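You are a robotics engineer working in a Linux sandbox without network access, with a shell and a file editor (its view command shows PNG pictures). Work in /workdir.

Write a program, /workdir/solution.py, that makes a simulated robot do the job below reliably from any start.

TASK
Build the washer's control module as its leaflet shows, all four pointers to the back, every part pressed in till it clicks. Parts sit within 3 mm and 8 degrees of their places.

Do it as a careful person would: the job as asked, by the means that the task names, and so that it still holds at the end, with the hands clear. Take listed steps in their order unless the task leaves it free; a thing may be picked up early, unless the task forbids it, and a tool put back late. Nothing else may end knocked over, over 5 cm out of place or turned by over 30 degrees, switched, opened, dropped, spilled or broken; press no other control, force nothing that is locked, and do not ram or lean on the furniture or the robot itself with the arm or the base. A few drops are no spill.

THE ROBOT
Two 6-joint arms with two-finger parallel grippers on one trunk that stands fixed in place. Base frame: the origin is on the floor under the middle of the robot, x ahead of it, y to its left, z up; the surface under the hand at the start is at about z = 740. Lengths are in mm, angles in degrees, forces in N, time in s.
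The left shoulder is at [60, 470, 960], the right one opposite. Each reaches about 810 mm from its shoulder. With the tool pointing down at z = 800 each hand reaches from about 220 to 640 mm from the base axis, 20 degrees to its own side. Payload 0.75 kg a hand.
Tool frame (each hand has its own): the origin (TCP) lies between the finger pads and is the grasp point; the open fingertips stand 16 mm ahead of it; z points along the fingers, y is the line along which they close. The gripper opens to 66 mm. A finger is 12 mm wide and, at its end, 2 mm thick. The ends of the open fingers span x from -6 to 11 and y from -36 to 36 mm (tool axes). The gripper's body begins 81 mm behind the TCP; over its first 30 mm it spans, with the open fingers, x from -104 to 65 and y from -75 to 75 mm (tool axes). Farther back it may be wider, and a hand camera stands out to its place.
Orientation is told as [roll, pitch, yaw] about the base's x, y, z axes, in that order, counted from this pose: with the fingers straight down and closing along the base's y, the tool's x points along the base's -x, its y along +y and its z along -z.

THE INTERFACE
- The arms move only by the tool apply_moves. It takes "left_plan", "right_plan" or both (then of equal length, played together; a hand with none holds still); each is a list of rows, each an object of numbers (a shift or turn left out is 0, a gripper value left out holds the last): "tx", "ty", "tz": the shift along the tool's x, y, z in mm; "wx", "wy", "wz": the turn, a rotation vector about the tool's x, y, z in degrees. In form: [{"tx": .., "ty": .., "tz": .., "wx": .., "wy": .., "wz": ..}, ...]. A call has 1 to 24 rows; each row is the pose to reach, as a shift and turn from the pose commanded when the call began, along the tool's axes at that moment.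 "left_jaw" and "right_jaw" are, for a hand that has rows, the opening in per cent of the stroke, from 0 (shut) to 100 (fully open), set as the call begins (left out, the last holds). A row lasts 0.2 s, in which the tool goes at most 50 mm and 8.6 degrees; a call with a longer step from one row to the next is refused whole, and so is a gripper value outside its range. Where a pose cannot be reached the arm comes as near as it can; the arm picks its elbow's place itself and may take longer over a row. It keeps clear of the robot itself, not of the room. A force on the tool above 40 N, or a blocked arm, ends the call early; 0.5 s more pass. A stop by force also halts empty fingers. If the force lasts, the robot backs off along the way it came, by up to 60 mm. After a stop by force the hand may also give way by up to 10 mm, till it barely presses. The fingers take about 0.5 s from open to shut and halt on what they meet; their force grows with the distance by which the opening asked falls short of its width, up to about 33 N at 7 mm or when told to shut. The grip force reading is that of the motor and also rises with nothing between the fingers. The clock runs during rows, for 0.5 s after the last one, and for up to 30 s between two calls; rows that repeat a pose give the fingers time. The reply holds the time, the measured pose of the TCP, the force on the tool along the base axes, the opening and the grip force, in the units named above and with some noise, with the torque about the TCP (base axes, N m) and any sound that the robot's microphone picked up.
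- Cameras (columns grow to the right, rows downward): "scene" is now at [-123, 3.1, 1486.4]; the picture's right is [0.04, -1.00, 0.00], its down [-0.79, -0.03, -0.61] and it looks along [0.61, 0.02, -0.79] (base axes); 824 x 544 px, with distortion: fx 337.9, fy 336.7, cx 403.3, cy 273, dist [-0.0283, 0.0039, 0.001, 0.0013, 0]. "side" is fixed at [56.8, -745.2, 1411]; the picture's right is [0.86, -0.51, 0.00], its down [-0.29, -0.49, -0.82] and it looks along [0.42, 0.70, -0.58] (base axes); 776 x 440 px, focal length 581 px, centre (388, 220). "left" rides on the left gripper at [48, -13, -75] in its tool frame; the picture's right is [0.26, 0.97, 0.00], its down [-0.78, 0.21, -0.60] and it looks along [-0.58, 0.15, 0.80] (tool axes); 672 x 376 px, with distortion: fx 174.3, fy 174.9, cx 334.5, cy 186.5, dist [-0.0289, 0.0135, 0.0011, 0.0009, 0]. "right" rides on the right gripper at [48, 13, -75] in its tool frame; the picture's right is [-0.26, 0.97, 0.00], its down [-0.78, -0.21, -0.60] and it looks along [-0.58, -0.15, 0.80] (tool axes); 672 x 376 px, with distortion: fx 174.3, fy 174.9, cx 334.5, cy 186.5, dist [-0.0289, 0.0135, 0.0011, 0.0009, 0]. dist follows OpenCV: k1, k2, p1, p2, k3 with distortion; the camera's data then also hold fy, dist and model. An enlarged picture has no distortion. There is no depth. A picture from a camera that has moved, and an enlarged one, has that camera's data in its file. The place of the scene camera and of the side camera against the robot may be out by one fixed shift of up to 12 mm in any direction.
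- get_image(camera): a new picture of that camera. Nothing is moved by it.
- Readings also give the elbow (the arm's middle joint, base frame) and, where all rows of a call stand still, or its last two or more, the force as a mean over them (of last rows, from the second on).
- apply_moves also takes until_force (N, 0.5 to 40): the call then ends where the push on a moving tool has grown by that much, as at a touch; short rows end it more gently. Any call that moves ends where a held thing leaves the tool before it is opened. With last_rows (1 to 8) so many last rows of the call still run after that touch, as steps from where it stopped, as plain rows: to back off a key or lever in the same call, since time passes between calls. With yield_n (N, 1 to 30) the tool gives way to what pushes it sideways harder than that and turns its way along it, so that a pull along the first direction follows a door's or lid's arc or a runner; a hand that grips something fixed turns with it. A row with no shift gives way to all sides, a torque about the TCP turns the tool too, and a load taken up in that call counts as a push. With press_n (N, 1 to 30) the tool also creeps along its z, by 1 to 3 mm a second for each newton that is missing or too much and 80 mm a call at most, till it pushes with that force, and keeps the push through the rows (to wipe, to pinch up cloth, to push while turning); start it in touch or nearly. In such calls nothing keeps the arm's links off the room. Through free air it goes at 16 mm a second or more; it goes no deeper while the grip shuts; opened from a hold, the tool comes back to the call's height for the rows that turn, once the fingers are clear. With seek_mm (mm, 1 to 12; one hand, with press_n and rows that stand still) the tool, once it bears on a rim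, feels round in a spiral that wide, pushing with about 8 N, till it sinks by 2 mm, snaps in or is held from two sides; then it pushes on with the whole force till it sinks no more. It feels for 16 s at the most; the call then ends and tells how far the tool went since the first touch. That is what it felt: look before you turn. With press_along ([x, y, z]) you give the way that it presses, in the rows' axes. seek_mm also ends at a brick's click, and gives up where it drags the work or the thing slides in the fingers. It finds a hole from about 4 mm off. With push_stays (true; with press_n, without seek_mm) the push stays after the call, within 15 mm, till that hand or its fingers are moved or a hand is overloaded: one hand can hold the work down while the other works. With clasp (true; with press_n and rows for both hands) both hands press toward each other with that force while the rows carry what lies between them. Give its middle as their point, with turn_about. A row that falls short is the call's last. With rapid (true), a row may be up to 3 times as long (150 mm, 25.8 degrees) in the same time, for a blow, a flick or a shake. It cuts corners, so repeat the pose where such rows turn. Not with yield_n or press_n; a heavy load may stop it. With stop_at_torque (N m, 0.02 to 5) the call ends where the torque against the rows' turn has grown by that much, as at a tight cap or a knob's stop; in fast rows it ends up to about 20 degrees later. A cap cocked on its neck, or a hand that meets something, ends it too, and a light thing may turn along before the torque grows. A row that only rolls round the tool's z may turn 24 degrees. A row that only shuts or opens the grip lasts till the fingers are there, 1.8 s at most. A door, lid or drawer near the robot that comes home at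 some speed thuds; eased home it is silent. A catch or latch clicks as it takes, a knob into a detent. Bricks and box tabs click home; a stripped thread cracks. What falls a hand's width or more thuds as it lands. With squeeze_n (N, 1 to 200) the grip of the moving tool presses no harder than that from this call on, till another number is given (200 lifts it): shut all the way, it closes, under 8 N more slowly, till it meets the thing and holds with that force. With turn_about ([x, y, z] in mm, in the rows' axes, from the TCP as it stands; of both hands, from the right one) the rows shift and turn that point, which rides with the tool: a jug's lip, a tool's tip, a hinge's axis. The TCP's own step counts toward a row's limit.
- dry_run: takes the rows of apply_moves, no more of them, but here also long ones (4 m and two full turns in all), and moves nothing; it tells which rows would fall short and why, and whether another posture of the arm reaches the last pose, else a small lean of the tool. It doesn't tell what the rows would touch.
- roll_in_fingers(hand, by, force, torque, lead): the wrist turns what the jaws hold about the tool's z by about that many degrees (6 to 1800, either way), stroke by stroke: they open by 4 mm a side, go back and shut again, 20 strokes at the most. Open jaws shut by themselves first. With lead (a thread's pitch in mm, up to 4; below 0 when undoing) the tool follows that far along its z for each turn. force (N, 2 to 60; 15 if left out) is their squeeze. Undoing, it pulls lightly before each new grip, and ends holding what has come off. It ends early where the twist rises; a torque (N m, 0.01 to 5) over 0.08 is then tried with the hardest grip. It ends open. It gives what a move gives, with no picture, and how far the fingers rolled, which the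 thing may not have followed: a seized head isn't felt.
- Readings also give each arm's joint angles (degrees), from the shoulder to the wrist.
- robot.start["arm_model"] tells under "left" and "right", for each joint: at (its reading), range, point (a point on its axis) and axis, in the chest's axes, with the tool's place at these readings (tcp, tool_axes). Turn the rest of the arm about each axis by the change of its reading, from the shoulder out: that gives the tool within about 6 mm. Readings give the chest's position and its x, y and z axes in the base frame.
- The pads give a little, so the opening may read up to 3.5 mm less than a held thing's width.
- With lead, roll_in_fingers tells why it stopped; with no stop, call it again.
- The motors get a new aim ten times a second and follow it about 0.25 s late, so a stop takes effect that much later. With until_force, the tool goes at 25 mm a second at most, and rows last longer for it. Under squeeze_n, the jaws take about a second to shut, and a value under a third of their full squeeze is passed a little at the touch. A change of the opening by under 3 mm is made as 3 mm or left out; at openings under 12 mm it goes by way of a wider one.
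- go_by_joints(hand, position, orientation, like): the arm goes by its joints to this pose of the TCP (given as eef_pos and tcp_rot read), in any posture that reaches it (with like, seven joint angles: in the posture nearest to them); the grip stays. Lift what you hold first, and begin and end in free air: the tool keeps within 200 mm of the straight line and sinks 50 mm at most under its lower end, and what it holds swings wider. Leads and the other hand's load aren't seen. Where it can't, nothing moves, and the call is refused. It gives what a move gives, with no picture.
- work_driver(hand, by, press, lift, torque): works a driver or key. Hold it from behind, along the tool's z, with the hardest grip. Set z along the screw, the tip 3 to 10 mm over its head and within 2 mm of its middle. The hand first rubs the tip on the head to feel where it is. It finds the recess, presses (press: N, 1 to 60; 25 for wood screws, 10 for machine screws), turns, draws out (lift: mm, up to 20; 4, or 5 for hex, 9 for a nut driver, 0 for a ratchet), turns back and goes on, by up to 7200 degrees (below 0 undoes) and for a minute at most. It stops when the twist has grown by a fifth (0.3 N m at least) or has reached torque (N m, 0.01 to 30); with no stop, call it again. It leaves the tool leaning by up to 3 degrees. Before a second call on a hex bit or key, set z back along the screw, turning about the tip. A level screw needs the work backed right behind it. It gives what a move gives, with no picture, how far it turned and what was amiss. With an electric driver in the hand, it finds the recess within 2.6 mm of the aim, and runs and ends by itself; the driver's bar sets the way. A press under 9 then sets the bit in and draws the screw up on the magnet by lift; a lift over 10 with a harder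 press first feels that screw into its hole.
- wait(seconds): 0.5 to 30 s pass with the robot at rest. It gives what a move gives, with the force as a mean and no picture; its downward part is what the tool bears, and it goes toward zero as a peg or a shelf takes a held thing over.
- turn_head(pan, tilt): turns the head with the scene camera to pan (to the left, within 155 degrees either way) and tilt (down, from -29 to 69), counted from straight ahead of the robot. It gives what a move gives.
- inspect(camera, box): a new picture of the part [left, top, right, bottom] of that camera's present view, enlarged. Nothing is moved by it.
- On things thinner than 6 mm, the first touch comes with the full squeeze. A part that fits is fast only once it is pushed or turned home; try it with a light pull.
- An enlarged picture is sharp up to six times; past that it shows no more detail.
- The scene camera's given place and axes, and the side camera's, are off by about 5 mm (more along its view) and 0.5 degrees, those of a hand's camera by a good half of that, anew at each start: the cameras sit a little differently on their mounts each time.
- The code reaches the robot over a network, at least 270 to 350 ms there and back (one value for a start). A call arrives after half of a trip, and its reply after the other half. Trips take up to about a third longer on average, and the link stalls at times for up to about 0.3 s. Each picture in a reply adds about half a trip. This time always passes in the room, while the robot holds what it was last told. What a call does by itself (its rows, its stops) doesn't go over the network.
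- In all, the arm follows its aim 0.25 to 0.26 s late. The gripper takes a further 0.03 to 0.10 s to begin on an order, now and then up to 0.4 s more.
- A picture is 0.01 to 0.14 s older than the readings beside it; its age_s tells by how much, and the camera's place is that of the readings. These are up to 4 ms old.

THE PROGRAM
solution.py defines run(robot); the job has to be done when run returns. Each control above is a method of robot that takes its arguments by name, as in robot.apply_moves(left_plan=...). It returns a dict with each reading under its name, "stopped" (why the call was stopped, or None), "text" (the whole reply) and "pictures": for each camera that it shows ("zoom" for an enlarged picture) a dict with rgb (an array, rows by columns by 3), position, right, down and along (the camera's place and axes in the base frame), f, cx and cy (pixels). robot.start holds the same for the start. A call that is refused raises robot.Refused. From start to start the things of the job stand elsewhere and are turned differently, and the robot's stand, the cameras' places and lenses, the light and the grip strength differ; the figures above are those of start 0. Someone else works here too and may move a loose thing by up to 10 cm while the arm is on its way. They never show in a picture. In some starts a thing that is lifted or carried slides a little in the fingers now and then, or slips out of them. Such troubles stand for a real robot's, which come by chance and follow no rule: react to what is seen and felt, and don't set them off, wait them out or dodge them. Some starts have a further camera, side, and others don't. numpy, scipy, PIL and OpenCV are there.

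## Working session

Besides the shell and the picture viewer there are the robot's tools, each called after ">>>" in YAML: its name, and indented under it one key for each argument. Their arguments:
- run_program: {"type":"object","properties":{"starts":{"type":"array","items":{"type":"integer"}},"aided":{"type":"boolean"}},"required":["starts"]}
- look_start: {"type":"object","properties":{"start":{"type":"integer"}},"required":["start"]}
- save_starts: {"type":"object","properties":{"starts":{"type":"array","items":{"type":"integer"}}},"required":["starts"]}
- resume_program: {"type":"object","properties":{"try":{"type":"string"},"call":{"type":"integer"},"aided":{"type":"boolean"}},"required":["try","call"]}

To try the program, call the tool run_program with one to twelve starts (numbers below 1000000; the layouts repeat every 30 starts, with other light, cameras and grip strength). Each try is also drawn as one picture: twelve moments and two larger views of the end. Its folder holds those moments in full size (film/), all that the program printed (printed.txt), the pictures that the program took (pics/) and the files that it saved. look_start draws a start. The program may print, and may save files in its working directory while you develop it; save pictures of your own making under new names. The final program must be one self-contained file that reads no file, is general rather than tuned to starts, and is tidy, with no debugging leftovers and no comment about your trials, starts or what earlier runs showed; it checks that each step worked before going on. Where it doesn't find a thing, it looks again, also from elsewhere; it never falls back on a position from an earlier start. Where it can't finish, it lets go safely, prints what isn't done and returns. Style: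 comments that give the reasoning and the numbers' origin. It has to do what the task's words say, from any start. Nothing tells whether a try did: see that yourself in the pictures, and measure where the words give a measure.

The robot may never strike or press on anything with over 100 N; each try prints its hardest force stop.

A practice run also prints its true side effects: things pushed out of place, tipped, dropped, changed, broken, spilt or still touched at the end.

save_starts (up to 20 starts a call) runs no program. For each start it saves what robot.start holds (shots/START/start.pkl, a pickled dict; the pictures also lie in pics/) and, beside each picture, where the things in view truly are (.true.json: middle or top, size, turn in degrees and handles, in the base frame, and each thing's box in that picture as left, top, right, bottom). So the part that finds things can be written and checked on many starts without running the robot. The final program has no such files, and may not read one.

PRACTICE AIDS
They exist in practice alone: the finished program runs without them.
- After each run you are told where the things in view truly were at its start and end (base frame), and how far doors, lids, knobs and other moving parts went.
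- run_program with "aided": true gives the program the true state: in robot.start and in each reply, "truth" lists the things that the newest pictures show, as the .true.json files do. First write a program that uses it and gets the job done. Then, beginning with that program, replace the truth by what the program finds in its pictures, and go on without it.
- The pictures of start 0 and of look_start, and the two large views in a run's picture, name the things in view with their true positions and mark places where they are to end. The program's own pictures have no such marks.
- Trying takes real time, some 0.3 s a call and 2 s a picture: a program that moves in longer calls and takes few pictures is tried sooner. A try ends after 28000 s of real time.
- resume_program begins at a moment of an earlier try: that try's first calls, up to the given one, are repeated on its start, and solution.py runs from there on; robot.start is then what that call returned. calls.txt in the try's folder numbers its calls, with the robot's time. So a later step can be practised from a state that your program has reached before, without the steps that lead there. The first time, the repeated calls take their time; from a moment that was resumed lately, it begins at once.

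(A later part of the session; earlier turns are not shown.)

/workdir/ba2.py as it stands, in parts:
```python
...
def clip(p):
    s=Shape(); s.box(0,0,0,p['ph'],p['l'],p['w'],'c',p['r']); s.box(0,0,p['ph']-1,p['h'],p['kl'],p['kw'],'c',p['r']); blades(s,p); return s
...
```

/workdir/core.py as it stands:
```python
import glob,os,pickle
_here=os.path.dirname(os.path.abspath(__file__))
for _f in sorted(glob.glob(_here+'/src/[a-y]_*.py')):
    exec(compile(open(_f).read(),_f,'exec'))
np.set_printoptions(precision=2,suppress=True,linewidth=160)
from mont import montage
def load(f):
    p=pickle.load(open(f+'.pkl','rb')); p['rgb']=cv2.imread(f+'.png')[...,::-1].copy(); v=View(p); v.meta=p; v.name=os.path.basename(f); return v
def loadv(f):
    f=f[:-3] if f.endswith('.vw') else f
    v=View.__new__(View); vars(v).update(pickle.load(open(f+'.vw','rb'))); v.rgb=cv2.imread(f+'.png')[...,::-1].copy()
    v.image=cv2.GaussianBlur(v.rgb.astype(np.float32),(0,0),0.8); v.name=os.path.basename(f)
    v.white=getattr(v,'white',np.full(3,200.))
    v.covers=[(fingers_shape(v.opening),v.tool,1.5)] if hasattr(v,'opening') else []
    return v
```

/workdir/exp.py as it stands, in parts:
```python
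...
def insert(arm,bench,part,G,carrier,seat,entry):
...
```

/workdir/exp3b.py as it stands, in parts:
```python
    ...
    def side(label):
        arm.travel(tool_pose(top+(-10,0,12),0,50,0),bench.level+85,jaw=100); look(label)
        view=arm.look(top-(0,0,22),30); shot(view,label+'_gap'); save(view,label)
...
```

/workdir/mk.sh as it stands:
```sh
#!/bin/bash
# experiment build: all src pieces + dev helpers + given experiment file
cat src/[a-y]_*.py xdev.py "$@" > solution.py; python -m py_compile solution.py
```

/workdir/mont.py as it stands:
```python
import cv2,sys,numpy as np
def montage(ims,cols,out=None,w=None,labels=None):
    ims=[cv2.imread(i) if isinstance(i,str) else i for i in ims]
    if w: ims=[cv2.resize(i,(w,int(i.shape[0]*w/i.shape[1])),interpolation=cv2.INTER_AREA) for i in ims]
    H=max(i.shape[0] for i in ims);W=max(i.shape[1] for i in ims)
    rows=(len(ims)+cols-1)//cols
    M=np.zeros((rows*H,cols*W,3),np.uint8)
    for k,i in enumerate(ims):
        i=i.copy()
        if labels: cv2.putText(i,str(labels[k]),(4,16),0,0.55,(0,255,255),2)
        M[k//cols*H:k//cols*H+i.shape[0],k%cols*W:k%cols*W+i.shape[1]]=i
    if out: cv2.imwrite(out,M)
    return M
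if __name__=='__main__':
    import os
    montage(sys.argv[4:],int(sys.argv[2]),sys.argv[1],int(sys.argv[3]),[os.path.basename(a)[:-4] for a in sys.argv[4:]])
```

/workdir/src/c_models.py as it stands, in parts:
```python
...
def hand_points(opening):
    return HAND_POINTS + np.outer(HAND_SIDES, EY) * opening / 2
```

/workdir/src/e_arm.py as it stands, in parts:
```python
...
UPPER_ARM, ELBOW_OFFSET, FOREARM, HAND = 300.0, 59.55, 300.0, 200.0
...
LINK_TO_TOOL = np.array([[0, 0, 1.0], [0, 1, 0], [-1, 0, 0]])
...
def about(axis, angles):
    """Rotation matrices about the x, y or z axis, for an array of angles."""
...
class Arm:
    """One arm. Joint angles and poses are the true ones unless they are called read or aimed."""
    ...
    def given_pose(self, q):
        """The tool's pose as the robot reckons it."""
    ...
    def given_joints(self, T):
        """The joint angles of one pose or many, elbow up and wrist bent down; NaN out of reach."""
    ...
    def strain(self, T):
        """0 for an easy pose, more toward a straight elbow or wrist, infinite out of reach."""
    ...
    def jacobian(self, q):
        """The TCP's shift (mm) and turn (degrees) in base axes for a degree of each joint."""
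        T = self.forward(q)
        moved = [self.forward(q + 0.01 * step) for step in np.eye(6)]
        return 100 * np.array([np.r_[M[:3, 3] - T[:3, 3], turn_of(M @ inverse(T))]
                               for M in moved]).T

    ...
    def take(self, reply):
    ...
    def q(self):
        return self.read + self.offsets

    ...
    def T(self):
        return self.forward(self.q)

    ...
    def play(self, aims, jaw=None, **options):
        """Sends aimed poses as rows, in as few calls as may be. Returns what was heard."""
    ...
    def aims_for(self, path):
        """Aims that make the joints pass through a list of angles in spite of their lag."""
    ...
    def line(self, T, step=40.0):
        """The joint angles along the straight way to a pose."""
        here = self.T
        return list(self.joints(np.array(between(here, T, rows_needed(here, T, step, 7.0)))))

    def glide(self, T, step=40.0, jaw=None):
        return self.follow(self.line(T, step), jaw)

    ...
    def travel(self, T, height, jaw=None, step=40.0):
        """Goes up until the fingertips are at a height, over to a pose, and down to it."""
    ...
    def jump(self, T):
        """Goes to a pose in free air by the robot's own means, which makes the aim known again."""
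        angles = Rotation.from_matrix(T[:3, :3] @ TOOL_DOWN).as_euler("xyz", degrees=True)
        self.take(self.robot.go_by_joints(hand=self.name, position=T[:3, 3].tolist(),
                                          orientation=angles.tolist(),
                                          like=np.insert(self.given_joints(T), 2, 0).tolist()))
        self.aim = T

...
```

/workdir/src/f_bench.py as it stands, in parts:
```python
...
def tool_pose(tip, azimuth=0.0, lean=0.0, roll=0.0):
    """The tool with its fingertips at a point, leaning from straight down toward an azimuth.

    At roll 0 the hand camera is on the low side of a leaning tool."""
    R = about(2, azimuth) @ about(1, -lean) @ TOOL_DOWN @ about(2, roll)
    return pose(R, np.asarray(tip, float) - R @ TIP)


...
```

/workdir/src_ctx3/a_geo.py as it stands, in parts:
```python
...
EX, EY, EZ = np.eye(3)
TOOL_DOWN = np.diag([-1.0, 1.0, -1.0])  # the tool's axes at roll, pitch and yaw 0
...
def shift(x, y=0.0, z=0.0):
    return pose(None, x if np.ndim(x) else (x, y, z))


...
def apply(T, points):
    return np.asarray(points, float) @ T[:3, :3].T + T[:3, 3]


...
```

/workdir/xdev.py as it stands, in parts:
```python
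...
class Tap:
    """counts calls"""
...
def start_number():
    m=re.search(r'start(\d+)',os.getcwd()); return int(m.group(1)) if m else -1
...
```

```bash
cd /workdir && grep -v "   settle" runs/024_start9/log.txt | cut -c1-400
```

```text
lean 0
board 0.9234755284099593 [ 36.47 228.54  12.96  -0.1   -0.01  -0.13]
before 0.9160118084478716 [ 0.08 -0.95  1.77  1.14 -3.15 -0.77]
[('main circuit board', [556.0, 249.0, 773.0], -90.0, 0), ('blue relay', [561.0, 279.0, 784.0], 89.0, 3)]
[ 0.03  0.95 -1.7  -0.09  0.03  0.12] 12.2
12 poke 6 (0, 0) [0.19 0.76 1.41] F [ 3. -1. 10.]
13 poke 12 (0, 0) [0.19 0.76 1.41] F [-2.  1. 13.]
14 poke 16 (0, 0) [-0.04  0.75  1.51] F [-2.  0. 16.]
15 poke 20 (0, 0) [-0.24  0.75  1.02] F [ 4. -2. 21.]
16 poke 24 (0, 0) [-0.22  0.66 -0.49] F [ 7. -3. 21.]
17 poke 28 (0, 0) [-1.3   0.85 -2.08] F [-1.  0. 21.] heard: snap
2, -1.2, 70.1, 20.0]
left_elbow: [305.0, 375.1, 1116.9]
right_eef_pos: [315.2, -546.3, 1012.8]
right_tcp_rot: [-2.1, 0.3, -12.0]
right_contact_force: [0.9, -0.8, 0.7]
right_mean force: [-0.06, -0.01, 0.14]
right_moment: [-0.04, 0.0, 0.02]
right_opening: 65.9
right_grasp_force: 0.0
right_joint angles: [-15.0, -16.6, 0.0, 116.6, -2.1, 80.3, -2.7]
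right_elbow: [33.0, -462.9, 1265.0]
left joints allow a turn about the tool's z of: [190.0, -150.0]
chest position: [-0.3, -0.4, 960.0]
chest axes: [[1.0, 0.0, 0.0003], [0.0, 1.0, 0.0002], [-0.0003, -0.0002, 1.0]]
head pan, tilt: [0.0, 50.0]
heard: snap
board 0.9193849958887251 [ 35.1  229.25  11.23   0.01  -0.13  -0.02]
after 0.8935668013320885 [ 0.66 -0.14 -0.67 -0.48 -5.55 -1.35]
[('main circuit board', [556.0, 249.0, 773.0], -90.0, 0), ('blue relay', [561.0, 279.0, 780.0], 89.0, 3)]
```

```bash
cd /workdir
grep -B8 "^above" runs/019_start6/log.txt runs/019_start9/log.txt -h | cut -c1-60 | head -60
cat > exp4.py <<'E'
def run(robot):
    robot=Tap(robot); arm=Arm(robot,'left'); out=[]
    P=tool_pose((480,30,830),0,45,180); arm.jump(shift(0,0,40)@P); arm.glide(P)
    for j,step,n in((0,.03,14),(2,.07,16),(3,.08,12),(4,.08,12),(1,.06,10)):
        J=arm.jacobian(arm.q); u=J[:3,j]; size=np.linalg.norm(u); a=arm.given_joints(arm.aim); p0=arm.T[:3,3].copy()
        print('joint',j,'mm/deg %.1f'%size,'aim-read',a-arm.read)
        for sign in (1,-1,1) if j!=1 else (1,):
            row=[];side=[]
            for k in range(n):
                a[j]+=sign*step; arm.play([arm.given_pose(a)]); d=arm.T[:3,3]-p0; row.append(d@u/size); side.append(np.linalg.norm(d-u*(d@u)/size**2))
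            print(' step %.2f mm'%(sign*step*size),np.round(row,1),'side %.1f'%max(side))
_run=run
def run(robot):
    import contextlib
    with open('log.txt','w',buffering=1) as f, contextlib.redirect_stdout(f): _run(robot)
E
./mk.sh exp4.py
```

```text
carrier 0.94 [ 0.01 -0.38  0.43 -0.01 -0.03  0.14]
   settle [ 0.11 -0.61  0.66]
   settle [ 0.68 -0.43  0.17]
   settle [ 0.72 -0.48  0.38]
   settle [ 0.41 -0.4   0.38]
   settle [-0.93 -0.42 -1.07]
   settle [ 1.4  -0.34  1.8 ]
   settle [-0.27 -0.75 -1.07]
above False [-0.28 -0.71 12.07 -0.31 -0.01 -0.44]
--
carrier 0.96 [ 0.15 -0.34  0.1   0.14  0.06  0.02]
   settle [-0.3 -1.1  0. ]
   settle [-0.03  0.2   1.24]
   settle [0.39 0.7  0.75]
   settle [-1.38 -0.92 -1.51]
   settle [1.52 1.07 1.17]
   settle [-0.57 -0.52 -0.93]
   settle [1.41 0.81 1.22]
above False [ 1.42  0.77  8.78  0.08 -0.03  0.1 ]
--
carrier 0.89 [-0.04 -0.08  0.21 -0.14 -0.07 -0.04]
   settle [ 0.69 -1.13  0.62]
   settle [ 1.46 -1.04  1.23]
   settle [ 0.35 -0.51  0.42]
   settle [-1.2   0.26 -0.51]
   settle [ 0.6  -0.62  0.72]
   settle [ 0.64 -0.67  0.42]
   settle [ 0.27  0.45 -0.39]
above True [ 0.21  0.49 11.39 -0.09 -0.33  0.35]
--
carrier 0.73 [ 0.04 -1.32 -0.06 -0.35 -0.09 -0.19]
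   settle [ 0.39 -0.99  0.48]
   settle [ 0.57 -0.9   1.29]
   settle [-0.02 -0.59  0.87]
   settle [0.69 0.63 0.87]
   settle [ 0.77 -0.36  0.58]
   settle [ 0.24 -0.77  0.16]
   settle [0.13 1.22 0.45]
above False [ 0.12  1.27 10.54  0.25  0.16  0.26]
--
carrier 0.94 [-0.58 -0.46 -0.44 -0.03 -0.07 -0.12]
   settle [0.44 0.68 0.79]
   settle [0.89 1.34 1.64]
   settle [-0.52 -0.59 -0.45]
   settle [-0.46 -0.57 -1.3 ]
   settle [0.09 0.53 1.4 ]
   settle [0.49 0.66 1.74]
   settle [0.04 0.23 1.13]
above False [ 0.05  0.25  8.87 -0.16  0.12 -0.07]
--
   settle [-0.47 -0.19  0.62]
   settle [ 0.12 -0.13 -0.36]
at True True [-0.12  0.13  0.36]
200 shut F [ 1.  0. -0.]
held 0.94 vs last [-0.16  1.2   2.57  0.02  5.44 -0.23] vs s
held2 0.95 vs last [ 0.05  0.08  0.35 -0.02 -0.88  0.06] vs 
carrier 0.48 [ 0.18 -0.7   0.28  0.07  0.28 -0.91]
   settle [0.21 0.02 0.47]
above True [ 0.25  0.02  9.53 -0.06  0.03 -0.1 ]
```

>>> run_program:
  starts: [9,6]

```text
start 9: the program ran to its end; ended at 192 s after 174 calls; force stops 0; side effects: none; picture: runs/025_start9/film.png
truly, at the start (base frame, mm): nylon clip middle [307.0, -197.0, 758.0], turned -178.0 degrees; nylon clip middle [348.0, -165.0, 758.0], turned -24.0 degrees; main circuit board middle [556.0, 250.0, 773.0], turned -90.0 degrees; knob circuit board middle [556.0, -210.0, 772.0], turned -90.0 degrees; black relay middle [383.0, 302.0, 759.0], turned 62.0 degrees; blue relay middle [352.0, 264.0, 759.0], turned 75.0 degrees; blue relay middle [338.0, 297.0, 759.0], turned 107.0 degrees; black relay middle [408.0, 91.0, 759.0], turned -81.0 degrees; jumper plug middle [359.0, 207.0, 757.0], turned -13.0 degrees; plug-in fuse middle [321.0, -48.0, 756.0], turned 27.0 degrees; cycle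 dial middle [451.0, -133.0, 760.0], turned 5.0 degrees; option knob middle [405.0, 39.0, 760.0], turned -70.0 degrees; option knob middle [415.0, -78.0, 760.0], turned -60.0 degrees; option knob middle [450.0, -289.0, 760.0], turned -107.0 degrees; display module middle [423.0, 305.0, 761.0], turned 95.0 degrees; green key middle [340.0, -291.0, 757.0], turned -13.0 degrees
truly, at the end (base frame, mm): nylon clip middle [307.0, -197.0, 758.0], turned -178.0 degrees; nylon clip middle [348.0, -165.0, 758.0], turned -24.0 degrees; main circuit board middle [556.0, 250.0, 773.0], turned -90.0 degrees; knob circuit board middle [556.0, -210.0, 772.0], turned -90.0 degrees; black relay middle [383.0, 302.0, 759.0], turned 62.0 degrees; blue relay middle [352.0, 264.0, 759.0], turned 75.0 degrees; blue relay middle [338.0, 297.0, 759.0], turned 107.0 degrees; black relay middle [408.0, 91.0, 759.0], turned -81.0 degrees; jumper plug middle [359.0, 207.0, 757.0], turned -13.0 degrees; plug-in fuse middle [321.0, -48.0, 756.0], turned 27.0 degrees; cycle dial middle [451.0, -133.0, 760.0], turned 5.0 degrees; option knob middle [405.0, 39.0, 760.0], turned -70.0 degrees; option knob middle [415.0, -78.0, 760.0], turned -60.0 degrees; option knob middle [450.0, -289.0, 760.0], turned -107.0 degrees; display module middle [423.0, 305.0, 761.0], turned 95.0 degrees; green key middle [340.0, -291.0, 757.0], turned -13.0 degrees

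start 6: the program ran to its end; ended at 187 s after 174 calls; force stops 0; side effects: none; picture: runs/025_start6/film.png
truly, at the start (base frame, mm): nylon clip middle [374.0, 64.0, 758.0], turned 92.0 degrees; nylon clip middle [660.0, -128.0, 747.0], turned -61.0 degrees; main circuit board middle [556.0, 300.0, 773.0], turned -90.0 degrees; knob circuit board middle [556.0, -160.0, 772.0], turned -90.0 degrees; black relay middle [619.0, 137.0, 759.0], turned -112.0 degrees; blue relay middle [363.0, 197.0, 759.0], turned -166.0 degrees; blue relay middle [342.0, 380.0, 759.0], turned 85.0 degrees; black relay middle [319.0, 342.0, 759.0], turned -87.0 degrees; jumper plug middle [427.0, 275.0, 757.0], turned 69.0 degrees; plug-in fuse middle [374.0, 371.0, 756.0], turned -31.0 degrees; cycle dial middle [349.0, -235.0, 760.0], turned -105.0 degrees; option knob middle [359.0, 16.0, 760.0], turned -27.0 degrees; option knob middle [345.0, -101.0, 760.0], turned 97.0 degrees; option knob middle [362.0, -42.0, 760.0], turned 62.0 degrees; display module middle [412.0, 176.0, 761.0], turned 1.0 degrees; green key middle [614.0, -199.0, 757.0], turned -158.0 degrees
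truly, at the end (base frame, mm): nylon clip middle [374.0, 64.0, 758.0], turned 92.0 degrees; nylon clip middle [660.0, -128.0, 747.0], turned -61.0 degrees; main circuit board middle [556.0, 300.0, 773.0], turned -90.0 degrees; knob circuit board middle [556.0, -160.0, 772.0], turned -90.0 degrees; black relay middle [619.0, 137.0, 759.0], turned -112.0 degrees; blue relay middle [363.0, 197.0, 759.0], turned -166.0 degrees; blue relay middle [342.0, 380.0, 759.0], turned 85.0 degrees; black relay middle [319.0, 342.0, 759.0], turned -87.0 degrees; jumper plug middle [427.0, 275.0, 757.0], turned 69.0 degrees; plug-in fuse middle [374.0, 371.0, 756.0], turned -31.0 degrees; cycle dial middle [349.0, -235.0, 760.0], turned -105.0 degrees; option knob middle [359.0, 16.0, 760.0], turned -27.0 degrees; option knob middle [345.0, -101.0, 760.0], turned 97.0 degrees; option knob middle [362.0, -42.0, 760.0], turned 62.0 degrees; display module middle [412.0, 176.0, 761.0], turned 1.0 degrees; green key middle [614.0, -199.0, 757.0], turned -158.0 degrees
```

```bash
cd /workdir && cat runs/025_start*/log.txt
```

```text
joint 0 mm/deg 10.4 aim-read [ 0.06 -0.48  0.24 -0.5  -0.34  0.17]
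 step 0.31 mm [1.  1.1 0.9 0.9 1.6 1.6 1.7 1.9 2.5 2.6 2.5 3.2 3.2 3.8] side 5.6
 step -0.31 mm [3.9 3.9 4.1 4.  4.1 4.  3.4 3.4 3.4 2.8 2.7 2.2 2.1 1.9] side 8.1
 step 0.31 mm [1.7 1.7 1.6 1.6 1.7 2.  2.2 2.2 2.3 2.3 3.  3.1 3.2 4.3] side 8.3
joint 2 mm/deg 7.7 aim-read [-0.05 -1.01 -0.39  0.19 -0.12 -0.44]
 step 0.54 mm [0.1 0.2 0.9 1.1 1.1 1.7 2.1 3.2 3.5 3.9 5.7 5.6 5.5 5.7 6.8 7. ] side 1.6
 step -0.54 mm [7.3 7.6 7.8 8.  8.2 8.4 8.  7.7 7.1 6.6 6.4 6.1 5.9 4.3 3.9 3.2] side 1.3
 step 0.54 mm [2.6 2.3 2.  2.1 2.  1.7 3.8 4.2 4.9 5.1 5.4 5.5 5.8 8.1 8.3 8.9] side 1.4
joint 3 mm/deg 2.6 aim-read [-0.02 -1.14 -0.21 -0.12 -0.01 -0.19]
 step 0.21 mm [0.  0.  1.6 1.4 1.2 1.4 1.5 2.6 2.7 2.8 2.9 3.1] side 0.5
 step -0.21 mm [3.2 3.4 3.4 3.4 3.6 3.4 3.1 1.9 1.8 1.8 1.9 2. ] side 1.3
 step 0.21 mm [2.  1.9 1.8 1.8 1.9 2.  2.  2.8 2.9 3.  3.  3. ] side 1.2
joint 4 mm/deg 3.5 aim-read [ 0.05 -1.15 -0.47  0.23  0.32 -0.32]
 step 0.28 mm [-0.   0.1  0.7  1.   0.9  1.   1.7  1.7  1.9  2.2  2.6  2.6] side 1.0
 step -0.28 mm [2.7 2.7 2.7 2.6 2.5 2.5 2.4 1.5 1.5 1.5 1.5 1.3] side 1.8
 step 0.28 mm [1.2 1.  1.  0.9 1.  1.  1.1 2.2 2.2 2.3 2.6 2.7] side 1.9
joint 1 mm/deg 10.3 aim-read [-0.02 -1.25 -0.35 -0.4   0.28  0.24]
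 step 0.62 mm [0.  0.1 0.  0.3 0.1 0.1 0.1 0.1 0.5 0.5] side 1.3
joint 0 mm/deg 10.4 aim-read [ 0.26 -0.1  -0.13 -0.48  0.    0.31]
 step 0.31 mm [0.1 0.8 0.9 1.7 1.8 1.9 2.  3.3 3.4 3.5 3.6 4.4 4.5 4.7] side 5.3
 step -0.31 mm [4.9 4.9 4.9 5.  5.  5.  4.9 5.  5.  4.9 4.5 4.3 4.3 3.4] side 7.8
 step 0.31 mm [3.4 3.3 3.3 3.3 3.3 3.3 3.3 3.1 2.8 2.8 3.  4.3 4.4 4.6] side 8.8
joint 2 mm/deg 7.7 aim-read [ 0.11 -0.79 -0.66  0.39  0.24 -0.56]
 step 0.54 mm [0.2 0.4 1.7 1.6 1.6 1.7 1.6 2.  3.4 3.9 4.4 4.6 4.9 5.4 6.7 7.4] side 2.0
 step -0.54 mm [7.7 7.9 8.1 8.4 8.5 8.6 8.5 8.  7.7 7.1 6.5 6.  5.7 5.4 5.2 4.8] side 2.5
 step 0.54 mm [4.3 4.1 3.8 3.9 4.7 4.5 4.7 4.9 4.9 5.1 6.6 7.3 7.7 7.8 8.  8.3] side 2.6
joint 3 mm/deg 2.6 aim-read [ 0.   -1.06 -0.12 -0.23  0.11 -0.  ]
 step 0.21 mm [0.1 0.6 0.7 0.8 0.9 1.  1.2 1.8 3.8 3.7 3.5 3.4] side 1.2
 step -0.21 mm [3.4 3.4 3.4 3.6 3.4 3.2 2.6 2.6 2.7 2.7 2.5 2.4] side 1.3
 step 0.21 mm [2.2 2.2 2.1 1.8 2.  2.1 2.4 2.5 2.6 2.7 2.8 3. ] side 1.7
joint 4 mm/deg 3.5 aim-read [ 0.03 -1.17 -0.28  0.23  0.07 -0.15]
 step 0.28 mm [-0.   0.1  0.2  0.3  0.4  0.5  0.6  1.7  1.7  1.7  1.7  1.8] side 3.0
 step -0.28 mm [1.9 2.  2.2 2.3 2.2 2.1 2.1 2.  0.7 0.7 0.6 0.6] side 2.4
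 step 0.28 mm [0.5 0.4 0.5 0.5 0.7 0.7 0.9 1.  1.1 2.1 2.4 4.2] side 3.1
joint 1 mm/deg 10.3 aim-read [ 0.04 -1.19 -0.66  0.04  0.33 -0.31]
 step 0.62 mm [-0.2 -0.4  0.   0.   0.1  0.5  0.4  0.3  0.2  0. ] side 0.8
```

```bash
cd /workdir
cat > exp4.py <<'E'
def run(robot):
    robot=Tap(robot); rng=np.random.default_rng(start_number()); log=[]
    arm=Arm(robot,'left' if start_number()%2 else 'right'); n=arm.name
    def rec(tag,extra):
        r=arm.reply; log.append(dict(tag=tag,t=r['clock'],read=arm.read.copy(),aim=arm.given_joints(arm.aim),F=np.array(r.get(n+'_mean force',r[n+'_contact_force'])),M=np.array(r[n+'_moment']),J=arm.jacobian(arm.read),q=r[n+'_joint angles'],extra=extra,side=arm.side))
    def rand():
        while 1:
            P=tool_pose((rng.uniform(300,680),-arm.side*rng.uniform(-30,400),rng.uniform(850,880)),arm.side*rng.uniform(-30,90),rng.uniform(0,45),rng.choice([0,180,90,-90]))
            if arm.strain(P)<2 and arm.strain(shift(0,0,40)@P)<3 and apply(P,hand_points(66))[:,2].min()>830: return P
    arm.jump(rand())
    for k in range(22):
        P=rand(); arm.travel(shift(0,0,25)@P,880)
        for d in (np.r_[rng.normal(size=2)*3,-25],rng.normal(size=3)*8,rng.normal(size=3)*4):
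            q0=arm.read.copy(); path=arm.line(shift(d)@arm.T,15); a=arm.aims_for(path); arm.play(a+a[-1:]*2); rec('move',path[-1]-q0)
        frac=rng.uniform(-1,1,6); play=(arm.lag[1]-arm.lag[0])/2
        a=arm.given_pose(arm.read+arm.lag.mean(0)+frac*play); arm.play([a]*3); rec('set',frac); arm.take(robot.wait(seconds=5)); rec('wait',frac)
    pickle.dump(log,open('log.pkl','wb'))
E
./mk.sh exp4.py
```

```text
(no output)
```

>>> run_program:
  starts: [9,6,11]

```text
start 9: the program ran to its end; ended at 415 s after 143 calls; force stops 0; side effects: none; picture: runs/026_start9/film.png
truly, at the start (base frame, mm): nylon clip middle [307.0, -197.0, 758.0], turned -178.0 degrees; nylon clip middle [348.0, -165.0, 758.0], turned -24.0 degrees; main circuit board middle [556.0, 250.0, 773.0], turned -90.0 degrees; knob circuit board middle [556.0, -210.0, 772.0], turned -90.0 degrees; black relay middle [383.0, 302.0, 759.0], turned 62.0 degrees; blue relay middle [352.0, 264.0, 759.0], turned 75.0 degrees; blue relay middle [338.0, 297.0, 759.0], turned 107.0 degrees; black relay middle [408.0, 91.0, 759.0], turned -81.0 degrees; jumper plug middle [359.0, 207.0, 757.0], turned -13.0 degrees; plug-in fuse middle [321.0, -48.0, 756.0], turned 27.0 degrees; cycle dial middle [451.0, -133.0, 760.0], turned 5.0 degrees; option knob middle [405.0, 39.0, 760.0], turned -70.0 degrees; option knob middle [415.0, -78.0, 760.0], turned -60.0 degrees; option knob middle [450.0, -289.0, 760.0], turned -107.0 degrees; display module middle [423.0, 305.0, 761.0], turned 95.0 degrees; green key middle [340.0, -291.0, 757.0], turned -13.0 degrees
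truly, at the end (base frame, mm): nylon clip middle [307.0, -197.0, 758.0], turned -178.0 degrees; nylon clip middle [348.0, -165.0, 758.0], turned -24.0 degrees; main circuit board middle [556.0, 250.0, 773.0], turned -90.0 degrees; knob circuit board middle [556.0, -210.0, 772.0], turned -90.0 degrees; black relay middle [383.0, 302.0, 759.0], turned 62.0 degrees; blue relay middle [352.0, 264.0, 759.0], turned 75.0 degrees; blue relay middle [338.0, 297.0, 759.0], turned 107.0 degrees; black relay middle [408.0, 91.0, 759.0], turned -81.0 degrees; jumper plug middle [359.0, 207.0, 757.0], turned -13.0 degrees; plug-in fuse middle [321.0, -48.0, 756.0], turned 27.0 degrees; cycle dial middle [451.0, -133.0, 760.0], turned 5.0 degrees; option knob middle [405.0, 39.0, 760.0], turned -70.0 degrees; option knob middle [415.0, -78.0, 760.0], turned -60.0 degrees; option knob middle [450.0, -289.0, 760.0], turned -107.0 degrees; display module middle [423.0, 305.0, 761.0], turned 95.0 degrees; green key middle [340.0, -291.0, 757.0], turned -13.0 degrees

start 6: the program ran to its end; ended at 418 s after 143 calls; force stops 0; side effects: none; picture: runs/026_start6/film.png
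truly, at the start (base frame, mm): nylon clip middle [374.0, 64.0, 758.0], turned 92.0 degrees; nylon clip middle [660.0, -128.0, 747.0], turned -61.0 degrees; main circuit board middle [556.0, 300.0, 773.0], turned -90.0 degrees; knob circuit board middle [556.0, -160.0, 772.0], turned -90.0 degrees; black relay middle [619.0, 137.0, 759.0], turned -112.0 degrees; blue relay middle [363.0, 197.0, 759.0], turned -166.0 degrees; blue relay middle [342.0, 380.0, 759.0], turned 85.0 degrees; black relay middle [319.0, 342.0, 759.0], turned -87.0 degrees; jumper plug middle [427.0, 275.0, 757.0], turned 69.0 degrees; plug-in fuse middle [374.0, 371.0, 756.0], turned -31.0 degrees; cycle dial middle [349.0, -235.0, 760.0], turned -105.0 degrees; option knob middle [359.0, 16.0, 760.0], turned -27.0 degrees; option knob middle [345.0, -101.0, 760.0], turned 97.0 degrees; option knob middle [362.0, -42.0, 760.0], turned 62.0 degrees; display module middle [412.0, 176.0, 761.0], turned 1.0 degrees; green key middle [614.0, -199.0, 757.0], turned -158.0 degrees
truly, at the end (base frame, mm): nylon clip middle [374.0, 64.0, 758.0], turned 92.0 degrees; nylon clip middle [660.0, -128.0, 747.0], turned -61.0 degrees; main circuit board middle [556.0, 300.0, 773.0], turned -90.0 degrees; knob circuit board middle [556.0, -160.0, 772.0], turned -90.0 degrees; black relay middle [619.0, 137.0, 759.0], turned -112.0 degrees; blue relay middle [363.0, 197.0, 759.0], turned -166.0 degrees; blue relay middle [342.0, 380.0, 759.0], turned 85.0 degrees; black relay middle [319.0, 342.0, 759.0], turned -87.0 degrees; jumper plug middle [427.0, 275.0, 757.0], turned 69.0 degrees; plug-in fuse middle [374.0, 371.0, 756.0], turned -31.0 degrees; cycle dial middle [349.0, -235.0, 760.0],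 turned -105.0 degrees; option knob middle [359.0, 16.0, 760.0], turned -27.0 degrees; option knob middle [345.0, -101.0, 760.0], turned 97.0 degrees; option knob middle [362.0, -42.0, 760.0], turned 62.0 degrees; display module middle [412.0, 176.0, 761.0], turned 1.0 degrees; green key middle [614.0, -199.0, 757.0], turned -158.0 degrees

start 11: the program ran to its end; ended at 422 s after 145 calls; force stops 0; side effects: none; picture: runs/026_start11/film.png
truly, at the start (base frame, mm): nylon clip middle [327.0, -307.0, 758.0], turned 90.0 degrees; nylon clip middle [499.0, -162.0, 758.0], turned -45.0 degrees; main circuit board middle [556.0, 250.0, 773.0], turned -90.0 degrees; knob circuit board middle [556.0, -210.0, 772.0], turned -90.0 degrees; black relay middle [506.0, 291.0, 759.0], turned -43.0 degrees; blue relay middle [622.0, 308.0, 759.0], turned -102.0 degrees; blue relay middle [418.0, 59.0, 759.0], turned -1.0 degrees; black relay middle [344.0, 316.0, 759.0], turned -11.0 degrees; jumper plug middle [414.0, 352.0, 757.0], turned -94.0 degrees; plug-in fuse middle [308.0, 310.0, 756.0], turned 88.0 degrees; cycle dial middle [315.0, -240.0, 760.0], turned 86.0 degrees; option knob middle [363.0, -204.0, 760.0], turned 101.0 degrees; option knob middle [611.0, -254.0, 760.0], turned -73.0 degrees; option knob middle [323.0, -125.0, 760.0], turned 162.0 degrees; display module middle [307.0, 194.0, 761.0], turned -112.0 degrees; green key middle [328.0, 135.0, 757.0], turned -58.0 degrees
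truly, at the end (base frame, mm): nylon clip middle [327.0, -307.0, 758.0], turned 90.0 degrees; nylon clip middle [499.0, -162.0, 758.0], turned -45.0 degrees; main circuit board middle [556.0, 250.0, 773.0], turned -90.0 degrees; knob circuit board middle [556.0, -210.0, 772.0], turned -90.0 degrees; black relay middle [506.0, 291.0, 759.0], turned -43.0 degrees; blue relay middle [622.0, 308.0, 759.0], turned -102.0 degrees; blue relay middle [418.0, 59.0, 759.0], turned -1.0 degrees; black relay middle [344.0, 316.0, 759.0], turned -11.0 degrees; jumper plug middle [414.0, 352.0, 757.0], turned -94.0 degrees; plug-in fuse middle [308.0, 310.0, 756.0], turned 88.0 degrees; cycle dial middle [315.0, -240.0, 760.0], turned 86.0 degrees; option knob middle [363.0, -204.0, 760.0], turned 101.0 degrees; option knob middle [611.0, -254.0, 760.0], turned -73.0 degrees; option knob middle [323.0, -125.0, 760.0], turned 162.0 degrees; display module middle [307.0, 194.0, 761.0], turned -112.0 degrees; green key middle [328.0, 135.0, 757.0], turned -58.0 degrees
```

```bash
cd /workdir && cat > tmp/jf.py <<'E'
import pickle,numpy as np
np.set_printoptions(precision=3,suppress=True,linewidth=200)
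import sys; sys.path.insert(0,'/workdir')
from core import *
def grav(q,side):
    # torque (per joint) of unit weights at elbow, wrist, and along the hand (z, x offsets)
    s=side; R1=about(1,q[1]); e=R1@np.array([ELBOW_OFFSET,0,UPPER_ARM]); R2=R1@about(1,q[2]-90); w=e+R2[:,0]*FOREARM
    R3=R2@about(0,s*q[3]); R4=R3@about(1,q[4]); R5=R4@about(0,s*q[5]); Rt=R5@LINK_TO_TOOL
    axes=[EZ*s,EY,EY,s*R2[:,0],R3[:,1],s*R4[:,0]]; pts=[0*e,0*e,e,e,w,w]
    def tq(p,upto): return np.array([np.cross(p-pts[j],-EZ)@axes[j]/1000 if j<=upto else 0 for j in range(6)])
    return np.array([tq(e,1),tq(w,2),tq(w+Rt[:,2]*100,5)-tq(w,2),tq(w+Rt[:,0]*100,5)-tq(w,2)]).T
for n in (6,9,11):
    L=pickle.load(open('/workdir/runs/026_start%d/log.pkl'%n,'rb'))
    d=np.array([l['aim']-l['read'] for l in L]); G=np.array([grav(l['read'],l['side']) for l in L])
    tau=np.array([l['J'][:3].T@l['F']*180/np.pi/1000+l['J'][3:].T@l['M'] for l in L])
    print('start',n); cen=np.zeros_like(d)
    for j in range(6):
        cols=[k for k in range(4) if np.abs(G[:,j,k]).max()>1e-6]
        A=np.c_[-tau[:,j],np.ones(len(L)),G[:,j,cols]]; x=np.linalg.lstsq(A,d[:,j],rcond=None)[0]
        cen[:,j]=A[:,1:]@x[1:]
        print(' j',j,'give,const,grav',x,cols,'res %.3f of %.3f'%((A@x-d[:,j]).std(),d[:,j].std()),'centre %.2f..%.2f'%(cen[:,j].min(),cen[:,j].max()))
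    e=d-cen
    mv=[i for i,l in enumerate(L) if l['tag']=='move']; ex=np.array([L[i]['extra'] for i in mv])
    for j in range(6):
        s=''
        for sg in(1,-1):
            m=ex[:,j]*sg>.35; y=e[mv][m,j]; A=np.c_[np.ones(m.sum()),cen[mv][m,j]]
            x=np.linalg.lstsq(A,y,rcond=None)[0] if j in(1,2) else np.array([y.mean(),0]); s+=' | n%d mean %.2f sd %.2f fit %s res %.2f'%(m.sum(),y.mean(),y.std(),x,(A@x-y).std())
        print(' lag',j,s)
    st=[i for i,l in enumerate(L) if l['tag']=='set']
    for j in range(6):
        off=np.array([e[i,j] for i in st]); dq=np.array([L[i+1]['read'][j]-L[i]['read'][j] for i in st]); dt=np.mean([L[i+1]['t']-L[i]['t'] for i in st])
        k=np.median(dq/off) if j else (dq@off)/(off@off); k=(dq@off)/(off@off)
        print(' creep',j,'share %.2f in %.1fs res %.3f maxoff %.2f'%(k,dt,(dq-k*off).std(),np.abs(off).max()),end=';')
    print()
E
python tmp/jf.py
```

```text
start 6
 j 0 give,const,grav [ 0.07 -0.02] [] res 0.136 of 0.138 centre -0.02..-0.02
 j 1 give,const,grav [ 0.47 -1.35 -4.64  2.9  -6.21 -1.15] [0, 1, 2, 3] res 0.762 of 0.832 centre -1.37..-0.74
 j 2 give,const,grav [ 0.19  0.68 -4.47  2.63  0.12] [1, 2, 3] res 0.301 of 0.408 centre -0.62..-0.15
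 j 3 give,const,grav [ 0.12 -0.   -2.08 -1.12] [2, 3] res 0.287 of 0.295 centre -0.15..0.13
 j 4 give,const,grav [-0.08  0.05 -3.18 -0.05] [2, 3] res 0.269 of 0.283 centre -0.14..0.14
 j 5 give,const,grav [0.6  0.05 4.23] [3] res 0.333 of 0.363 centre -0.24..0.33
 lag 0  | n12 mean 0.13 sd 0.10 fit [0.13 0.  ] res 0.10 | n22 mean -0.13 sd 0.12 fit [-0.13  0.  ] res 0.12
 lag 1  | n37 mean 0.86 sd 0.21 fit [ 0.17 -0.64] res 0.18 | n17 mean -1.23 sd 0.35 fit [-0.97  0.23] res 0.35
 lag 2  | n44 mean 0.30 sd 0.25 fit [ 0.26 -0.11] res 0.25 | n16 mean -0.55 sd 0.35 fit [0.84 2.97] res 0.27
 lag 3  | n21 mean 0.11 sd 0.36 fit [0.11 0.  ] res 0.36 | n10 mean -0.18 sd 0.21 fit [-0.18  0.  ] res 0.21
 lag 4  | n11 mean 0.44 sd 0.33 fit [0.44 0.  ] res 0.33 | n44 mean -0.14 sd 0.22 fit [-0.14  0.  ] res 0.22
 lag 5  | n17 mean 0.13 sd 0.22 fit [0.13 0.  ] res 0.22 | n36 mean -0.17 sd 0.34 fit [-0.17  0.  ] res 0.34
 creep 0 share 0.17 in 5.9s res 0.042 maxoff 0.19; creep 1 share 0.15 in 5.9s res 0.048 maxoff 1.00; creep 2 share 0.16 in 5.9s res 0.140 maxoff 0.49; creep 3 share 0.05 in 5.9s res 0.082 maxoff 1.08; creep 4 share -0.06 in 5.9s res 0.090 maxoff 0.39; creep 5 share 0.08 in 5.9s res 0.089 maxoff 1.16;
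start 9
 j 0 give,const,grav [0.15 0.02] [] res 0.147 of 0.155 centre 0.02..0.02
 j 1 give,const,grav [  0.39   2.38  12.56 -12.96  -4.35   0.74] [0, 1, 2, 3] res 0.875 of 0.966 centre -1.70..-0.34
 j 2 give,const,grav [ 0.2   0.29 -1.96 -2.3  -0.55] [1, 2, 3] res 0.231 of 0.377 centre -0.42..-0.15
 j 3 give,const,grav [-0.25  0.01 -4.38  0.54] [2, 3] res 0.223 of 0.247 centre -0.21..0.18
 j 4 give,const,grav [-0.07 -0.09 -0.65  0.28] [2, 3] res 0.257 of 0.266 centre -0.14..-0.07
 j 5 give,const,grav [-1.14  0.02 -0.5 ] [3] res 0.275 of 0.277 centre -0.01..0.05
 lag 0  | n22 mean 0.19 sd 0.07 fit [0.19 0.  ] res 0.07 | n13 mean -0.19 sd 0.07 fit [-0.19  0.  ] res 0.07
 lag 1  | n35 mean 1.03 sd 0.25 fit [ 0.21 -0.69] res 0.12 | n16 mean -1.27 sd 0.19 fit [-0.29  0.71] res 0.13
 lag 2  | n42 mean 0.36 sd 0.19 fit [ 0.29 -0.23] res 0.19 | n16 mean -0.56 sd 0.29 fit [-1.06 -1.67] res 0.28
 lag 3  | n13 mean 0.08 sd 0.33 fit [0.08 0.  ] res 0.33 | n17 mean -0.09 sd 0.24 fit [-0.09  0.  ] res 0.24
 lag 4  | n15 mean 0.32 sd 0.27 fit [0.32 0.  ] res 0.27 | n36 mean -0.19 sd 0.23 fit [-0.19  0.  ] res 0.23
 lag 5  | n25 mean 0.16 sd 0.25 fit [0.16 0.  ] res 0.25 | n19 mean -0.14 sd 0.31 fit [-0.14  0.  ] res 0.31
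 creep 0 share 0.40 in 5.9s res 0.032 maxoff 0.14; creep 1 share 0.13 in 5.9s res 0.039 maxoff 1.05; creep 2 share 0.25 in 5.9s res 0.095 maxoff 0.33; creep 3 share 0.21 in 5.9s res 0.117 maxoff 0.41; creep 4 share 0.17 in 5.9s res 0.079 maxoff 0.39; creep 5 share 0.05 in 5.9s res 0.108 maxoff 0.50;
start 11
 j 0 give,const,grav [ 0.18 -0.06] [] res 0.138 of 0.147 centre -0.06..-0.06
 j 1 give,const,grav [ 0.54 -0.38  0.02 -1.56 -0.6  -2.07] [0, 1, 2, 3] res 0.882 of 1.017 centre -1.43..-0.76
 j 2 give,const,grav [ 0.22  1.3  -6.74 -0.75  0.52] [1, 2, 3] res 0.318 of 0.465 centre -0.71..-0.25
 j 3 give,const,grav [-0.31  0.04 -3.18  0.44] [2, 3] res 0.225 of 0.238 centre -0.12..0.13
 j 4 give,const,grav [-0.12  0.08 -0.21  0.15] [2, 3] res 0.284 of 0.304 centre 0.07..0.10
 j 5 give,const,grav [ 0.71 -0.04 -1.38] [3] res 0.251 of 0.254 centre -0.13..0.03
 lag 0  | n13 mean 0.15 sd 0.10 fit [0.15 0.  ] res 0.10 | n16 mean -0.15 sd 0.11 fit [-0.15  0.  ] res 0.11
 lag 1  | n36 mean 1.06 sd 0.25 fit [-0.14 -1.06] res 0.16 | n20 mean -1.32 sd 0.22 fit [-0.81  0.43] res 0.21
 lag 2  | n40 mean 0.41 sd 0.33 fit [0.44 0.04] res 0.33 | n18 mean -0.59 sd 0.33 fit [-0.29  0.54] res 0.32
 lag 3  | n14 mean 0.13 sd 0.21 fit [0.13 0.  ] res 0.21 | n13 mean -0.20 sd 0.26 fit [-0.2  0. ] res 0.26
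 lag 4  | n15 mean 0.35 sd 0.27 fit [0.35 0.  ] res 0.27 | n34 mean -0.18 sd 0.30 fit [-0.18  0.  ] res 0.30
 lag 5  | n26 mean 0.14 sd 0.28 fit [0.14 0.  ] res 0.28 | n24 mean -0.13 sd 0.22 fit [-0.13  0.  ] res 0.22
 creep 0 share 0.27 in 5.9s res 0.032 maxoff 0.21; creep 1 share 0.12 in 5.9s res 0.042 maxoff 1.39; creep 2 share 0.24 in 5.9s res 0.145 maxoff 0.60; creep 3 share 0.16 in 5.9s res 0.077 maxoff 0.48; creep 4 share 0.02 in 5.9s res 0.103 maxoff 0.48; creep 5 share 0.19 in 5.9s res 0.074 maxoff 0.57;
```

```bash
cd /workdir && cat > tmp/jf2.py <<'E'
exec(open('/workdir/tmp/jf.py').read().split('for n in')[0])
for n in (6,9,11):
    L=pickle.load(open('/workdir/runs/026_start%d/log.pkl'%n,'rb'))
    q=np.array([np.delete(l['q'],2) for l in L]); r=np.array([l['read'] for l in L]); a=np.array([l['aim'] for l in L])
    print(n,'q-read',(q-r).mean(0),(q-r).std(0))
    st=[i for i,l in enumerate(L) if l['tag']=='set']
    print('  change in wait: read',np.std(r[np.array(st)+1]-r[st],0),'q',np.std(q[np.array(st)+1]-q[st],0))
    mv=[i for i,l in enumerate(L) if l['tag']=='move']; ex=np.array([L[i]['extra'] for i in mv])
    for j in range(6):
        print('  lag',j,*['%.2f+-%.2f'%((a-q)[mv][ex[:,j]*s>.35,j].mean(),(a-q)[mv][ex[:,j]*s>.35,j].std()) for s in(1,-1)],end=';')
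    print()
    if n==9:
        for l in L[:15]: print(l['tag'],(l['aim']-np.delete(l['q'],2)).round(2),np.round(l['extra'],1),l['F'],l['M'])
E
python tmp/jf2.py
```

```text
6 q-read [ 0.01  0.04 -0.01  0.01 -0.03 -0.05] [0.04 0.04 0.07 0.08 0.08 0.09]
  change in wait: read [0.04 0.09 0.15 0.08 0.09 0.09] q [0.06 0.09 0.14 0.04 0.06 0.03]
  lag 0 0.10+-0.09 -0.16+-0.13;  lag 1 -0.25+-0.19 -2.38+-0.39;  lag 2 -0.10+-0.27 -1.00+-0.40;  lag 3 0.12+-0.37 -0.22+-0.24;  lag 4 0.42+-0.37 -0.13+-0.24;  lag 5 0.19+-0.21 -0.05+-0.40;
9 q-read [-0.    0.04 -0.01  0.01 -0.02 -0.06] [0.04 0.04 0.06 0.11 0.07 0.11]
  change in wait: read [0.05 0.08 0.1  0.12 0.08 0.11] q [0.04 0.08 0.09 0.1  0.06 0.05]
  lag 0 0.21+-0.07 -0.16+-0.08;  lag 1 -0.20+-0.15 -2.66+-0.37;  lag 2 0.09+-0.21 -0.85+-0.27;  lag 3 0.02+-0.37 -0.10+-0.34;  lag 4 0.23+-0.26 -0.28+-0.26;  lag 5 0.20+-0.29 -0.01+-0.35;
move [ 0.05 -0.3  -0.02  0.16 -0.5  -0.02] [-0.3  2.8  0.5  2.5 -2.7 -3.3] [ 0.7  -1.2   2.29] [ 0.05  0.1  -0.07]
move [-0.21 -0.28 -0.75  0.09  0.15 -0.11] [-1.   1.6 -3.1 -0.6  1.7  0.1] [-4.52  5.83  0.18] [-0.1  -0.12  0.07]
move [-0.13 -2.67  0.06  0.28 -0.23 -0.39] [-0.1 -1.8  3.3  1.1 -1.2 -1.4] [ 5.01 -6.36 -1.2 ] [ 0.11  0.12 -0.09]
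set [ 0.18 -0.92 -0.17  0.03 -0.34  0.23] [ 0.8  0.4  0.1  0.8 -0.8 -0.3] [ 0.96 -1.04  0.04] [-0.05 -0.05  0.02]
wait [ 0.18 -1.02 -0.17  0.03 -0.34  0.23] [ 0.8  0.4  0.1  0.8 -0.8 -0.3] [-0.17  0.33  0.07] [-0.01 -0.07  0.03]
move [-0.16 -0.12 -0.24 -0.02  0.11  0.07] [-0.1  0.7  3.6 -0.  -4.2  0. ] [ 1.74 -1.67  2.6 ] [0.14 0.13 0.03]
move [ 0.16 -0.5  -0.44  0.   -0.18  0.34] [ 0.2  0.5 -1.1 -0.   0.5  0.2] [-8.95  6.08 -0.87] [-0.04 -0.15 -0.02]
move [-0.08 -0.15 -1.31  0.02  0.62 -0.08] [-0.2  1.2 -1.6  0.   0.4 -0.2] [-9.41  5.36 -1.21] [-0.05 -0.17 -0.02]
set [ 0.07 -0.93 -0.32  0.1  -0.    0.02] [ 0.9  0.5 -0.4 -0.6  0.2  0.2] [-0.36  0.44  0.34] [-0.01  0.02  0.04]
wait [ 0.07 -0.93 -0.42  0.1  -0.    0.02] [ 0.9  0.5 -0.4 -0.6  0.2  0.2] [0.35 0.02 0.62] [ 0.03  0.03 -0.03]
move [ 0.03 -0.15 -0.05 -0.59 -0.11  0.78] [-0.1  3.1  0.5 -0.2 -3.6  0.2] [ 0.78 -1.33  2.46] [0.12 0.11 0.  ]
move [ 0.21 -0.2  -0.78  0.37 -0.03 -0.08] [ 0.5  0.3 -1.1 -0.7  0.8  1. ] [-3.58  5.33  0.07] [-0.11 -0.06  0.02]
move [ 0.13 -2.   -0.68  0.09 -0.05 -0.  ] [ 0.3 -0.  -2.1 -0.2  2.1  0.4] [-0.25  1.09 -2.73] [0.09 0.07 0.01]
set [-0.06 -1.77 -0.08  0.4   0.02 -0.62] [ 0.3 -0.4  0.4 -1.  -0.2 -0.9] [ 1.85 -2.44 -1.35] [-0.05 -0.08 -0.02]
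wait [-0.06 -1.67 -0.18  0.4  -0.08 -0.62] [ 0.3 -0.4  0.4 -1.  -0.2 -0.9] [ 1.65 -2.27 -1.03] [-0.06 -0.02 -0.02]
11 q-read [-0.    0.03 -0.01 -0.01 -0.03 -0.05] [0.04 0.04 0.07 0.08 0.07 0.08]
  change in wait: read [0.04 0.09 0.16 0.09 0.1  0.09] q [0.05 0.1  0.15 0.05 0.07 0.  ]
  lag 0 0.10+-0.09 -0.20+-0.12;  lag 1 -0.09+-0.16 -2.55+-0.35;  lag 2 -0.13+-0.34 -1.14+-0.38;  lag 3 0.17+-0.17 -0.22+-0.29;  lag 4 0.46+-0.31 -0.07+-0.29;  lag 5 0.13+-0.31 -0.11+-0.19;
```

```bash
cd /workdir && cat > tmp/jf3.py <<'E'
exec(open('/workdir/tmp/jf.py').read().split('for n in')[0])
class R: start=pickle.load(open('/workdir/shots/9/start.pkl','rb'))
rows=[]
for n in (6,9,11):
    L=pickle.load(open('/workdir/runs/026_start%d/log.pkl'%n,'rb')); arm=Arm(R,'left' if n%2 else 'right')
    mv=[l for l in L if l['tag']=='move']; ex=np.array([l['extra'] for l in mv])
    d=np.array([l['aim']-(l['read']+np.delete(l['q'],2))/2 for l in mv])
    sg=np.clip(ex/.06,-1,1); res=np.zeros_like(d)
    for j in range(6):
        G=np.array([grav(l['read'],l['side'])[1,1] for l in mv])
        A=np.c_[np.ones(len(d)),sg[:,j]]
        if j==1: A=np.c_[A,A*G[:,None]]
        x=np.linalg.lstsq(A,d[:,j],rcond=None)[0]; res[:,j]=d[:,j]-A@x
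        if j==1: print('shoulder',x,'wrist reach',G.min(),G.max())
    c=np.array([l['J']@r for l,r in zip(mv,res)])
    print(n,'joint res',res.std(0),'cart',c.std(0))
    print(np.corrcoef(res.T).round(1)[[0,1,2,3],[3,2,4,5]], 'lag1 autocorr',[round(np.corrcoef(c[:-1,k],c[1:,k])[0,1],2) for k in range(6)])
    for l,cc,r in zip(mv,c,res):
        T=arm.given_pose(l['aim']); e=Rotation.from_matrix(T[:3,:3]@TOOL_DOWN).as_euler('xyz',degrees=True)
        rows.append(np.r_[T[:3,3],e,cc,l['aim'],r,T[:3,:3].T@cc[:3],T[:3,:3].T@cc[3:]])
rows=np.array(rows); print('tool frame',rows[:,24:].std(0))
steps=np.exp(np.linspace(np.log(.05),np.log(4),40000))
for a,b,name in [(k,6+k,'cart%d'%k) for k in range(6)]+[(12+k,18+k,'joint%d'%k) for k in range(6)]:
    p=np.abs(np.exp(2j*np.pi*rows[:,a]/steps[:,None])@rows[:,b])**2/(rows[:,b]**2).sum()
    print(name,'%.4f %.1f'%(steps[p.argmax()],p.max()),end='; ')
E
python tmp/jf3.py
```

```text
shoulder [-0.59  0.51 -1.46  1.1 ] wrist reach 0.2852265090098506 0.5768029871025732
6 joint res [0.11 0.3  0.3  0.26 0.26 0.33] cart [0.91 0.78 2.88 0.27 0.25 0.14]
[-0.5 -0.4 -0.8 -0.8] lag1 autocorr [np.float64(0.24), np.float64(0.27), np.float64(-0.06), np.float64(0.02), np.float64(0.28), np.float64(0.06)]
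shoulder [-0.23  0.47 -2.5   1.51] wrist reach 0.2330454494446108 0.5666486146918878
9 joint res [0.07 0.12 0.22 0.26 0.24 0.26] cart [0.59 0.61 0.94 0.15 0.18 0.15]
[-0.3 -0.6 -0.8 -0.8] lag1 autocorr [np.float64(0.19), np.float64(0.01), np.float64(0.05), np.float64(0.07), np.float64(0.02), np.float64(-0.06)]
shoulder [-0.29  0.23 -2.12  2.03] wrist reach 0.3400096174919967 0.5584690954497664
11 joint res [0.1  0.19 0.34 0.21 0.27 0.23] cart [0.87 0.8  1.97 0.16 0.2  0.14]
[-0.5 -0.4 -0.8 -0.8] lag1 autocorr [np.float64(0.38), np.float64(0.27), np.float64(0.17), np.float64(0.03), np.float64(0.12), np.float64(0.17)]
tool frame [0.98 1.2  1.75 0.2  0.2  0.16]
cart0 0.1128 9.8; cart1 0.0824 13.5; cart2 0.0536 7.5; cart3 0.1880 6.4; cart4 0.0773 11.3; cart5 0.0580 11.0; joint0 0.0999 12.8; joint1 1.1859 6.8; joint2 0.1175 6.6; joint3 0.1358 8.9; joint4 0.0765 7.4; joint5 0.2085 8.7; 
```

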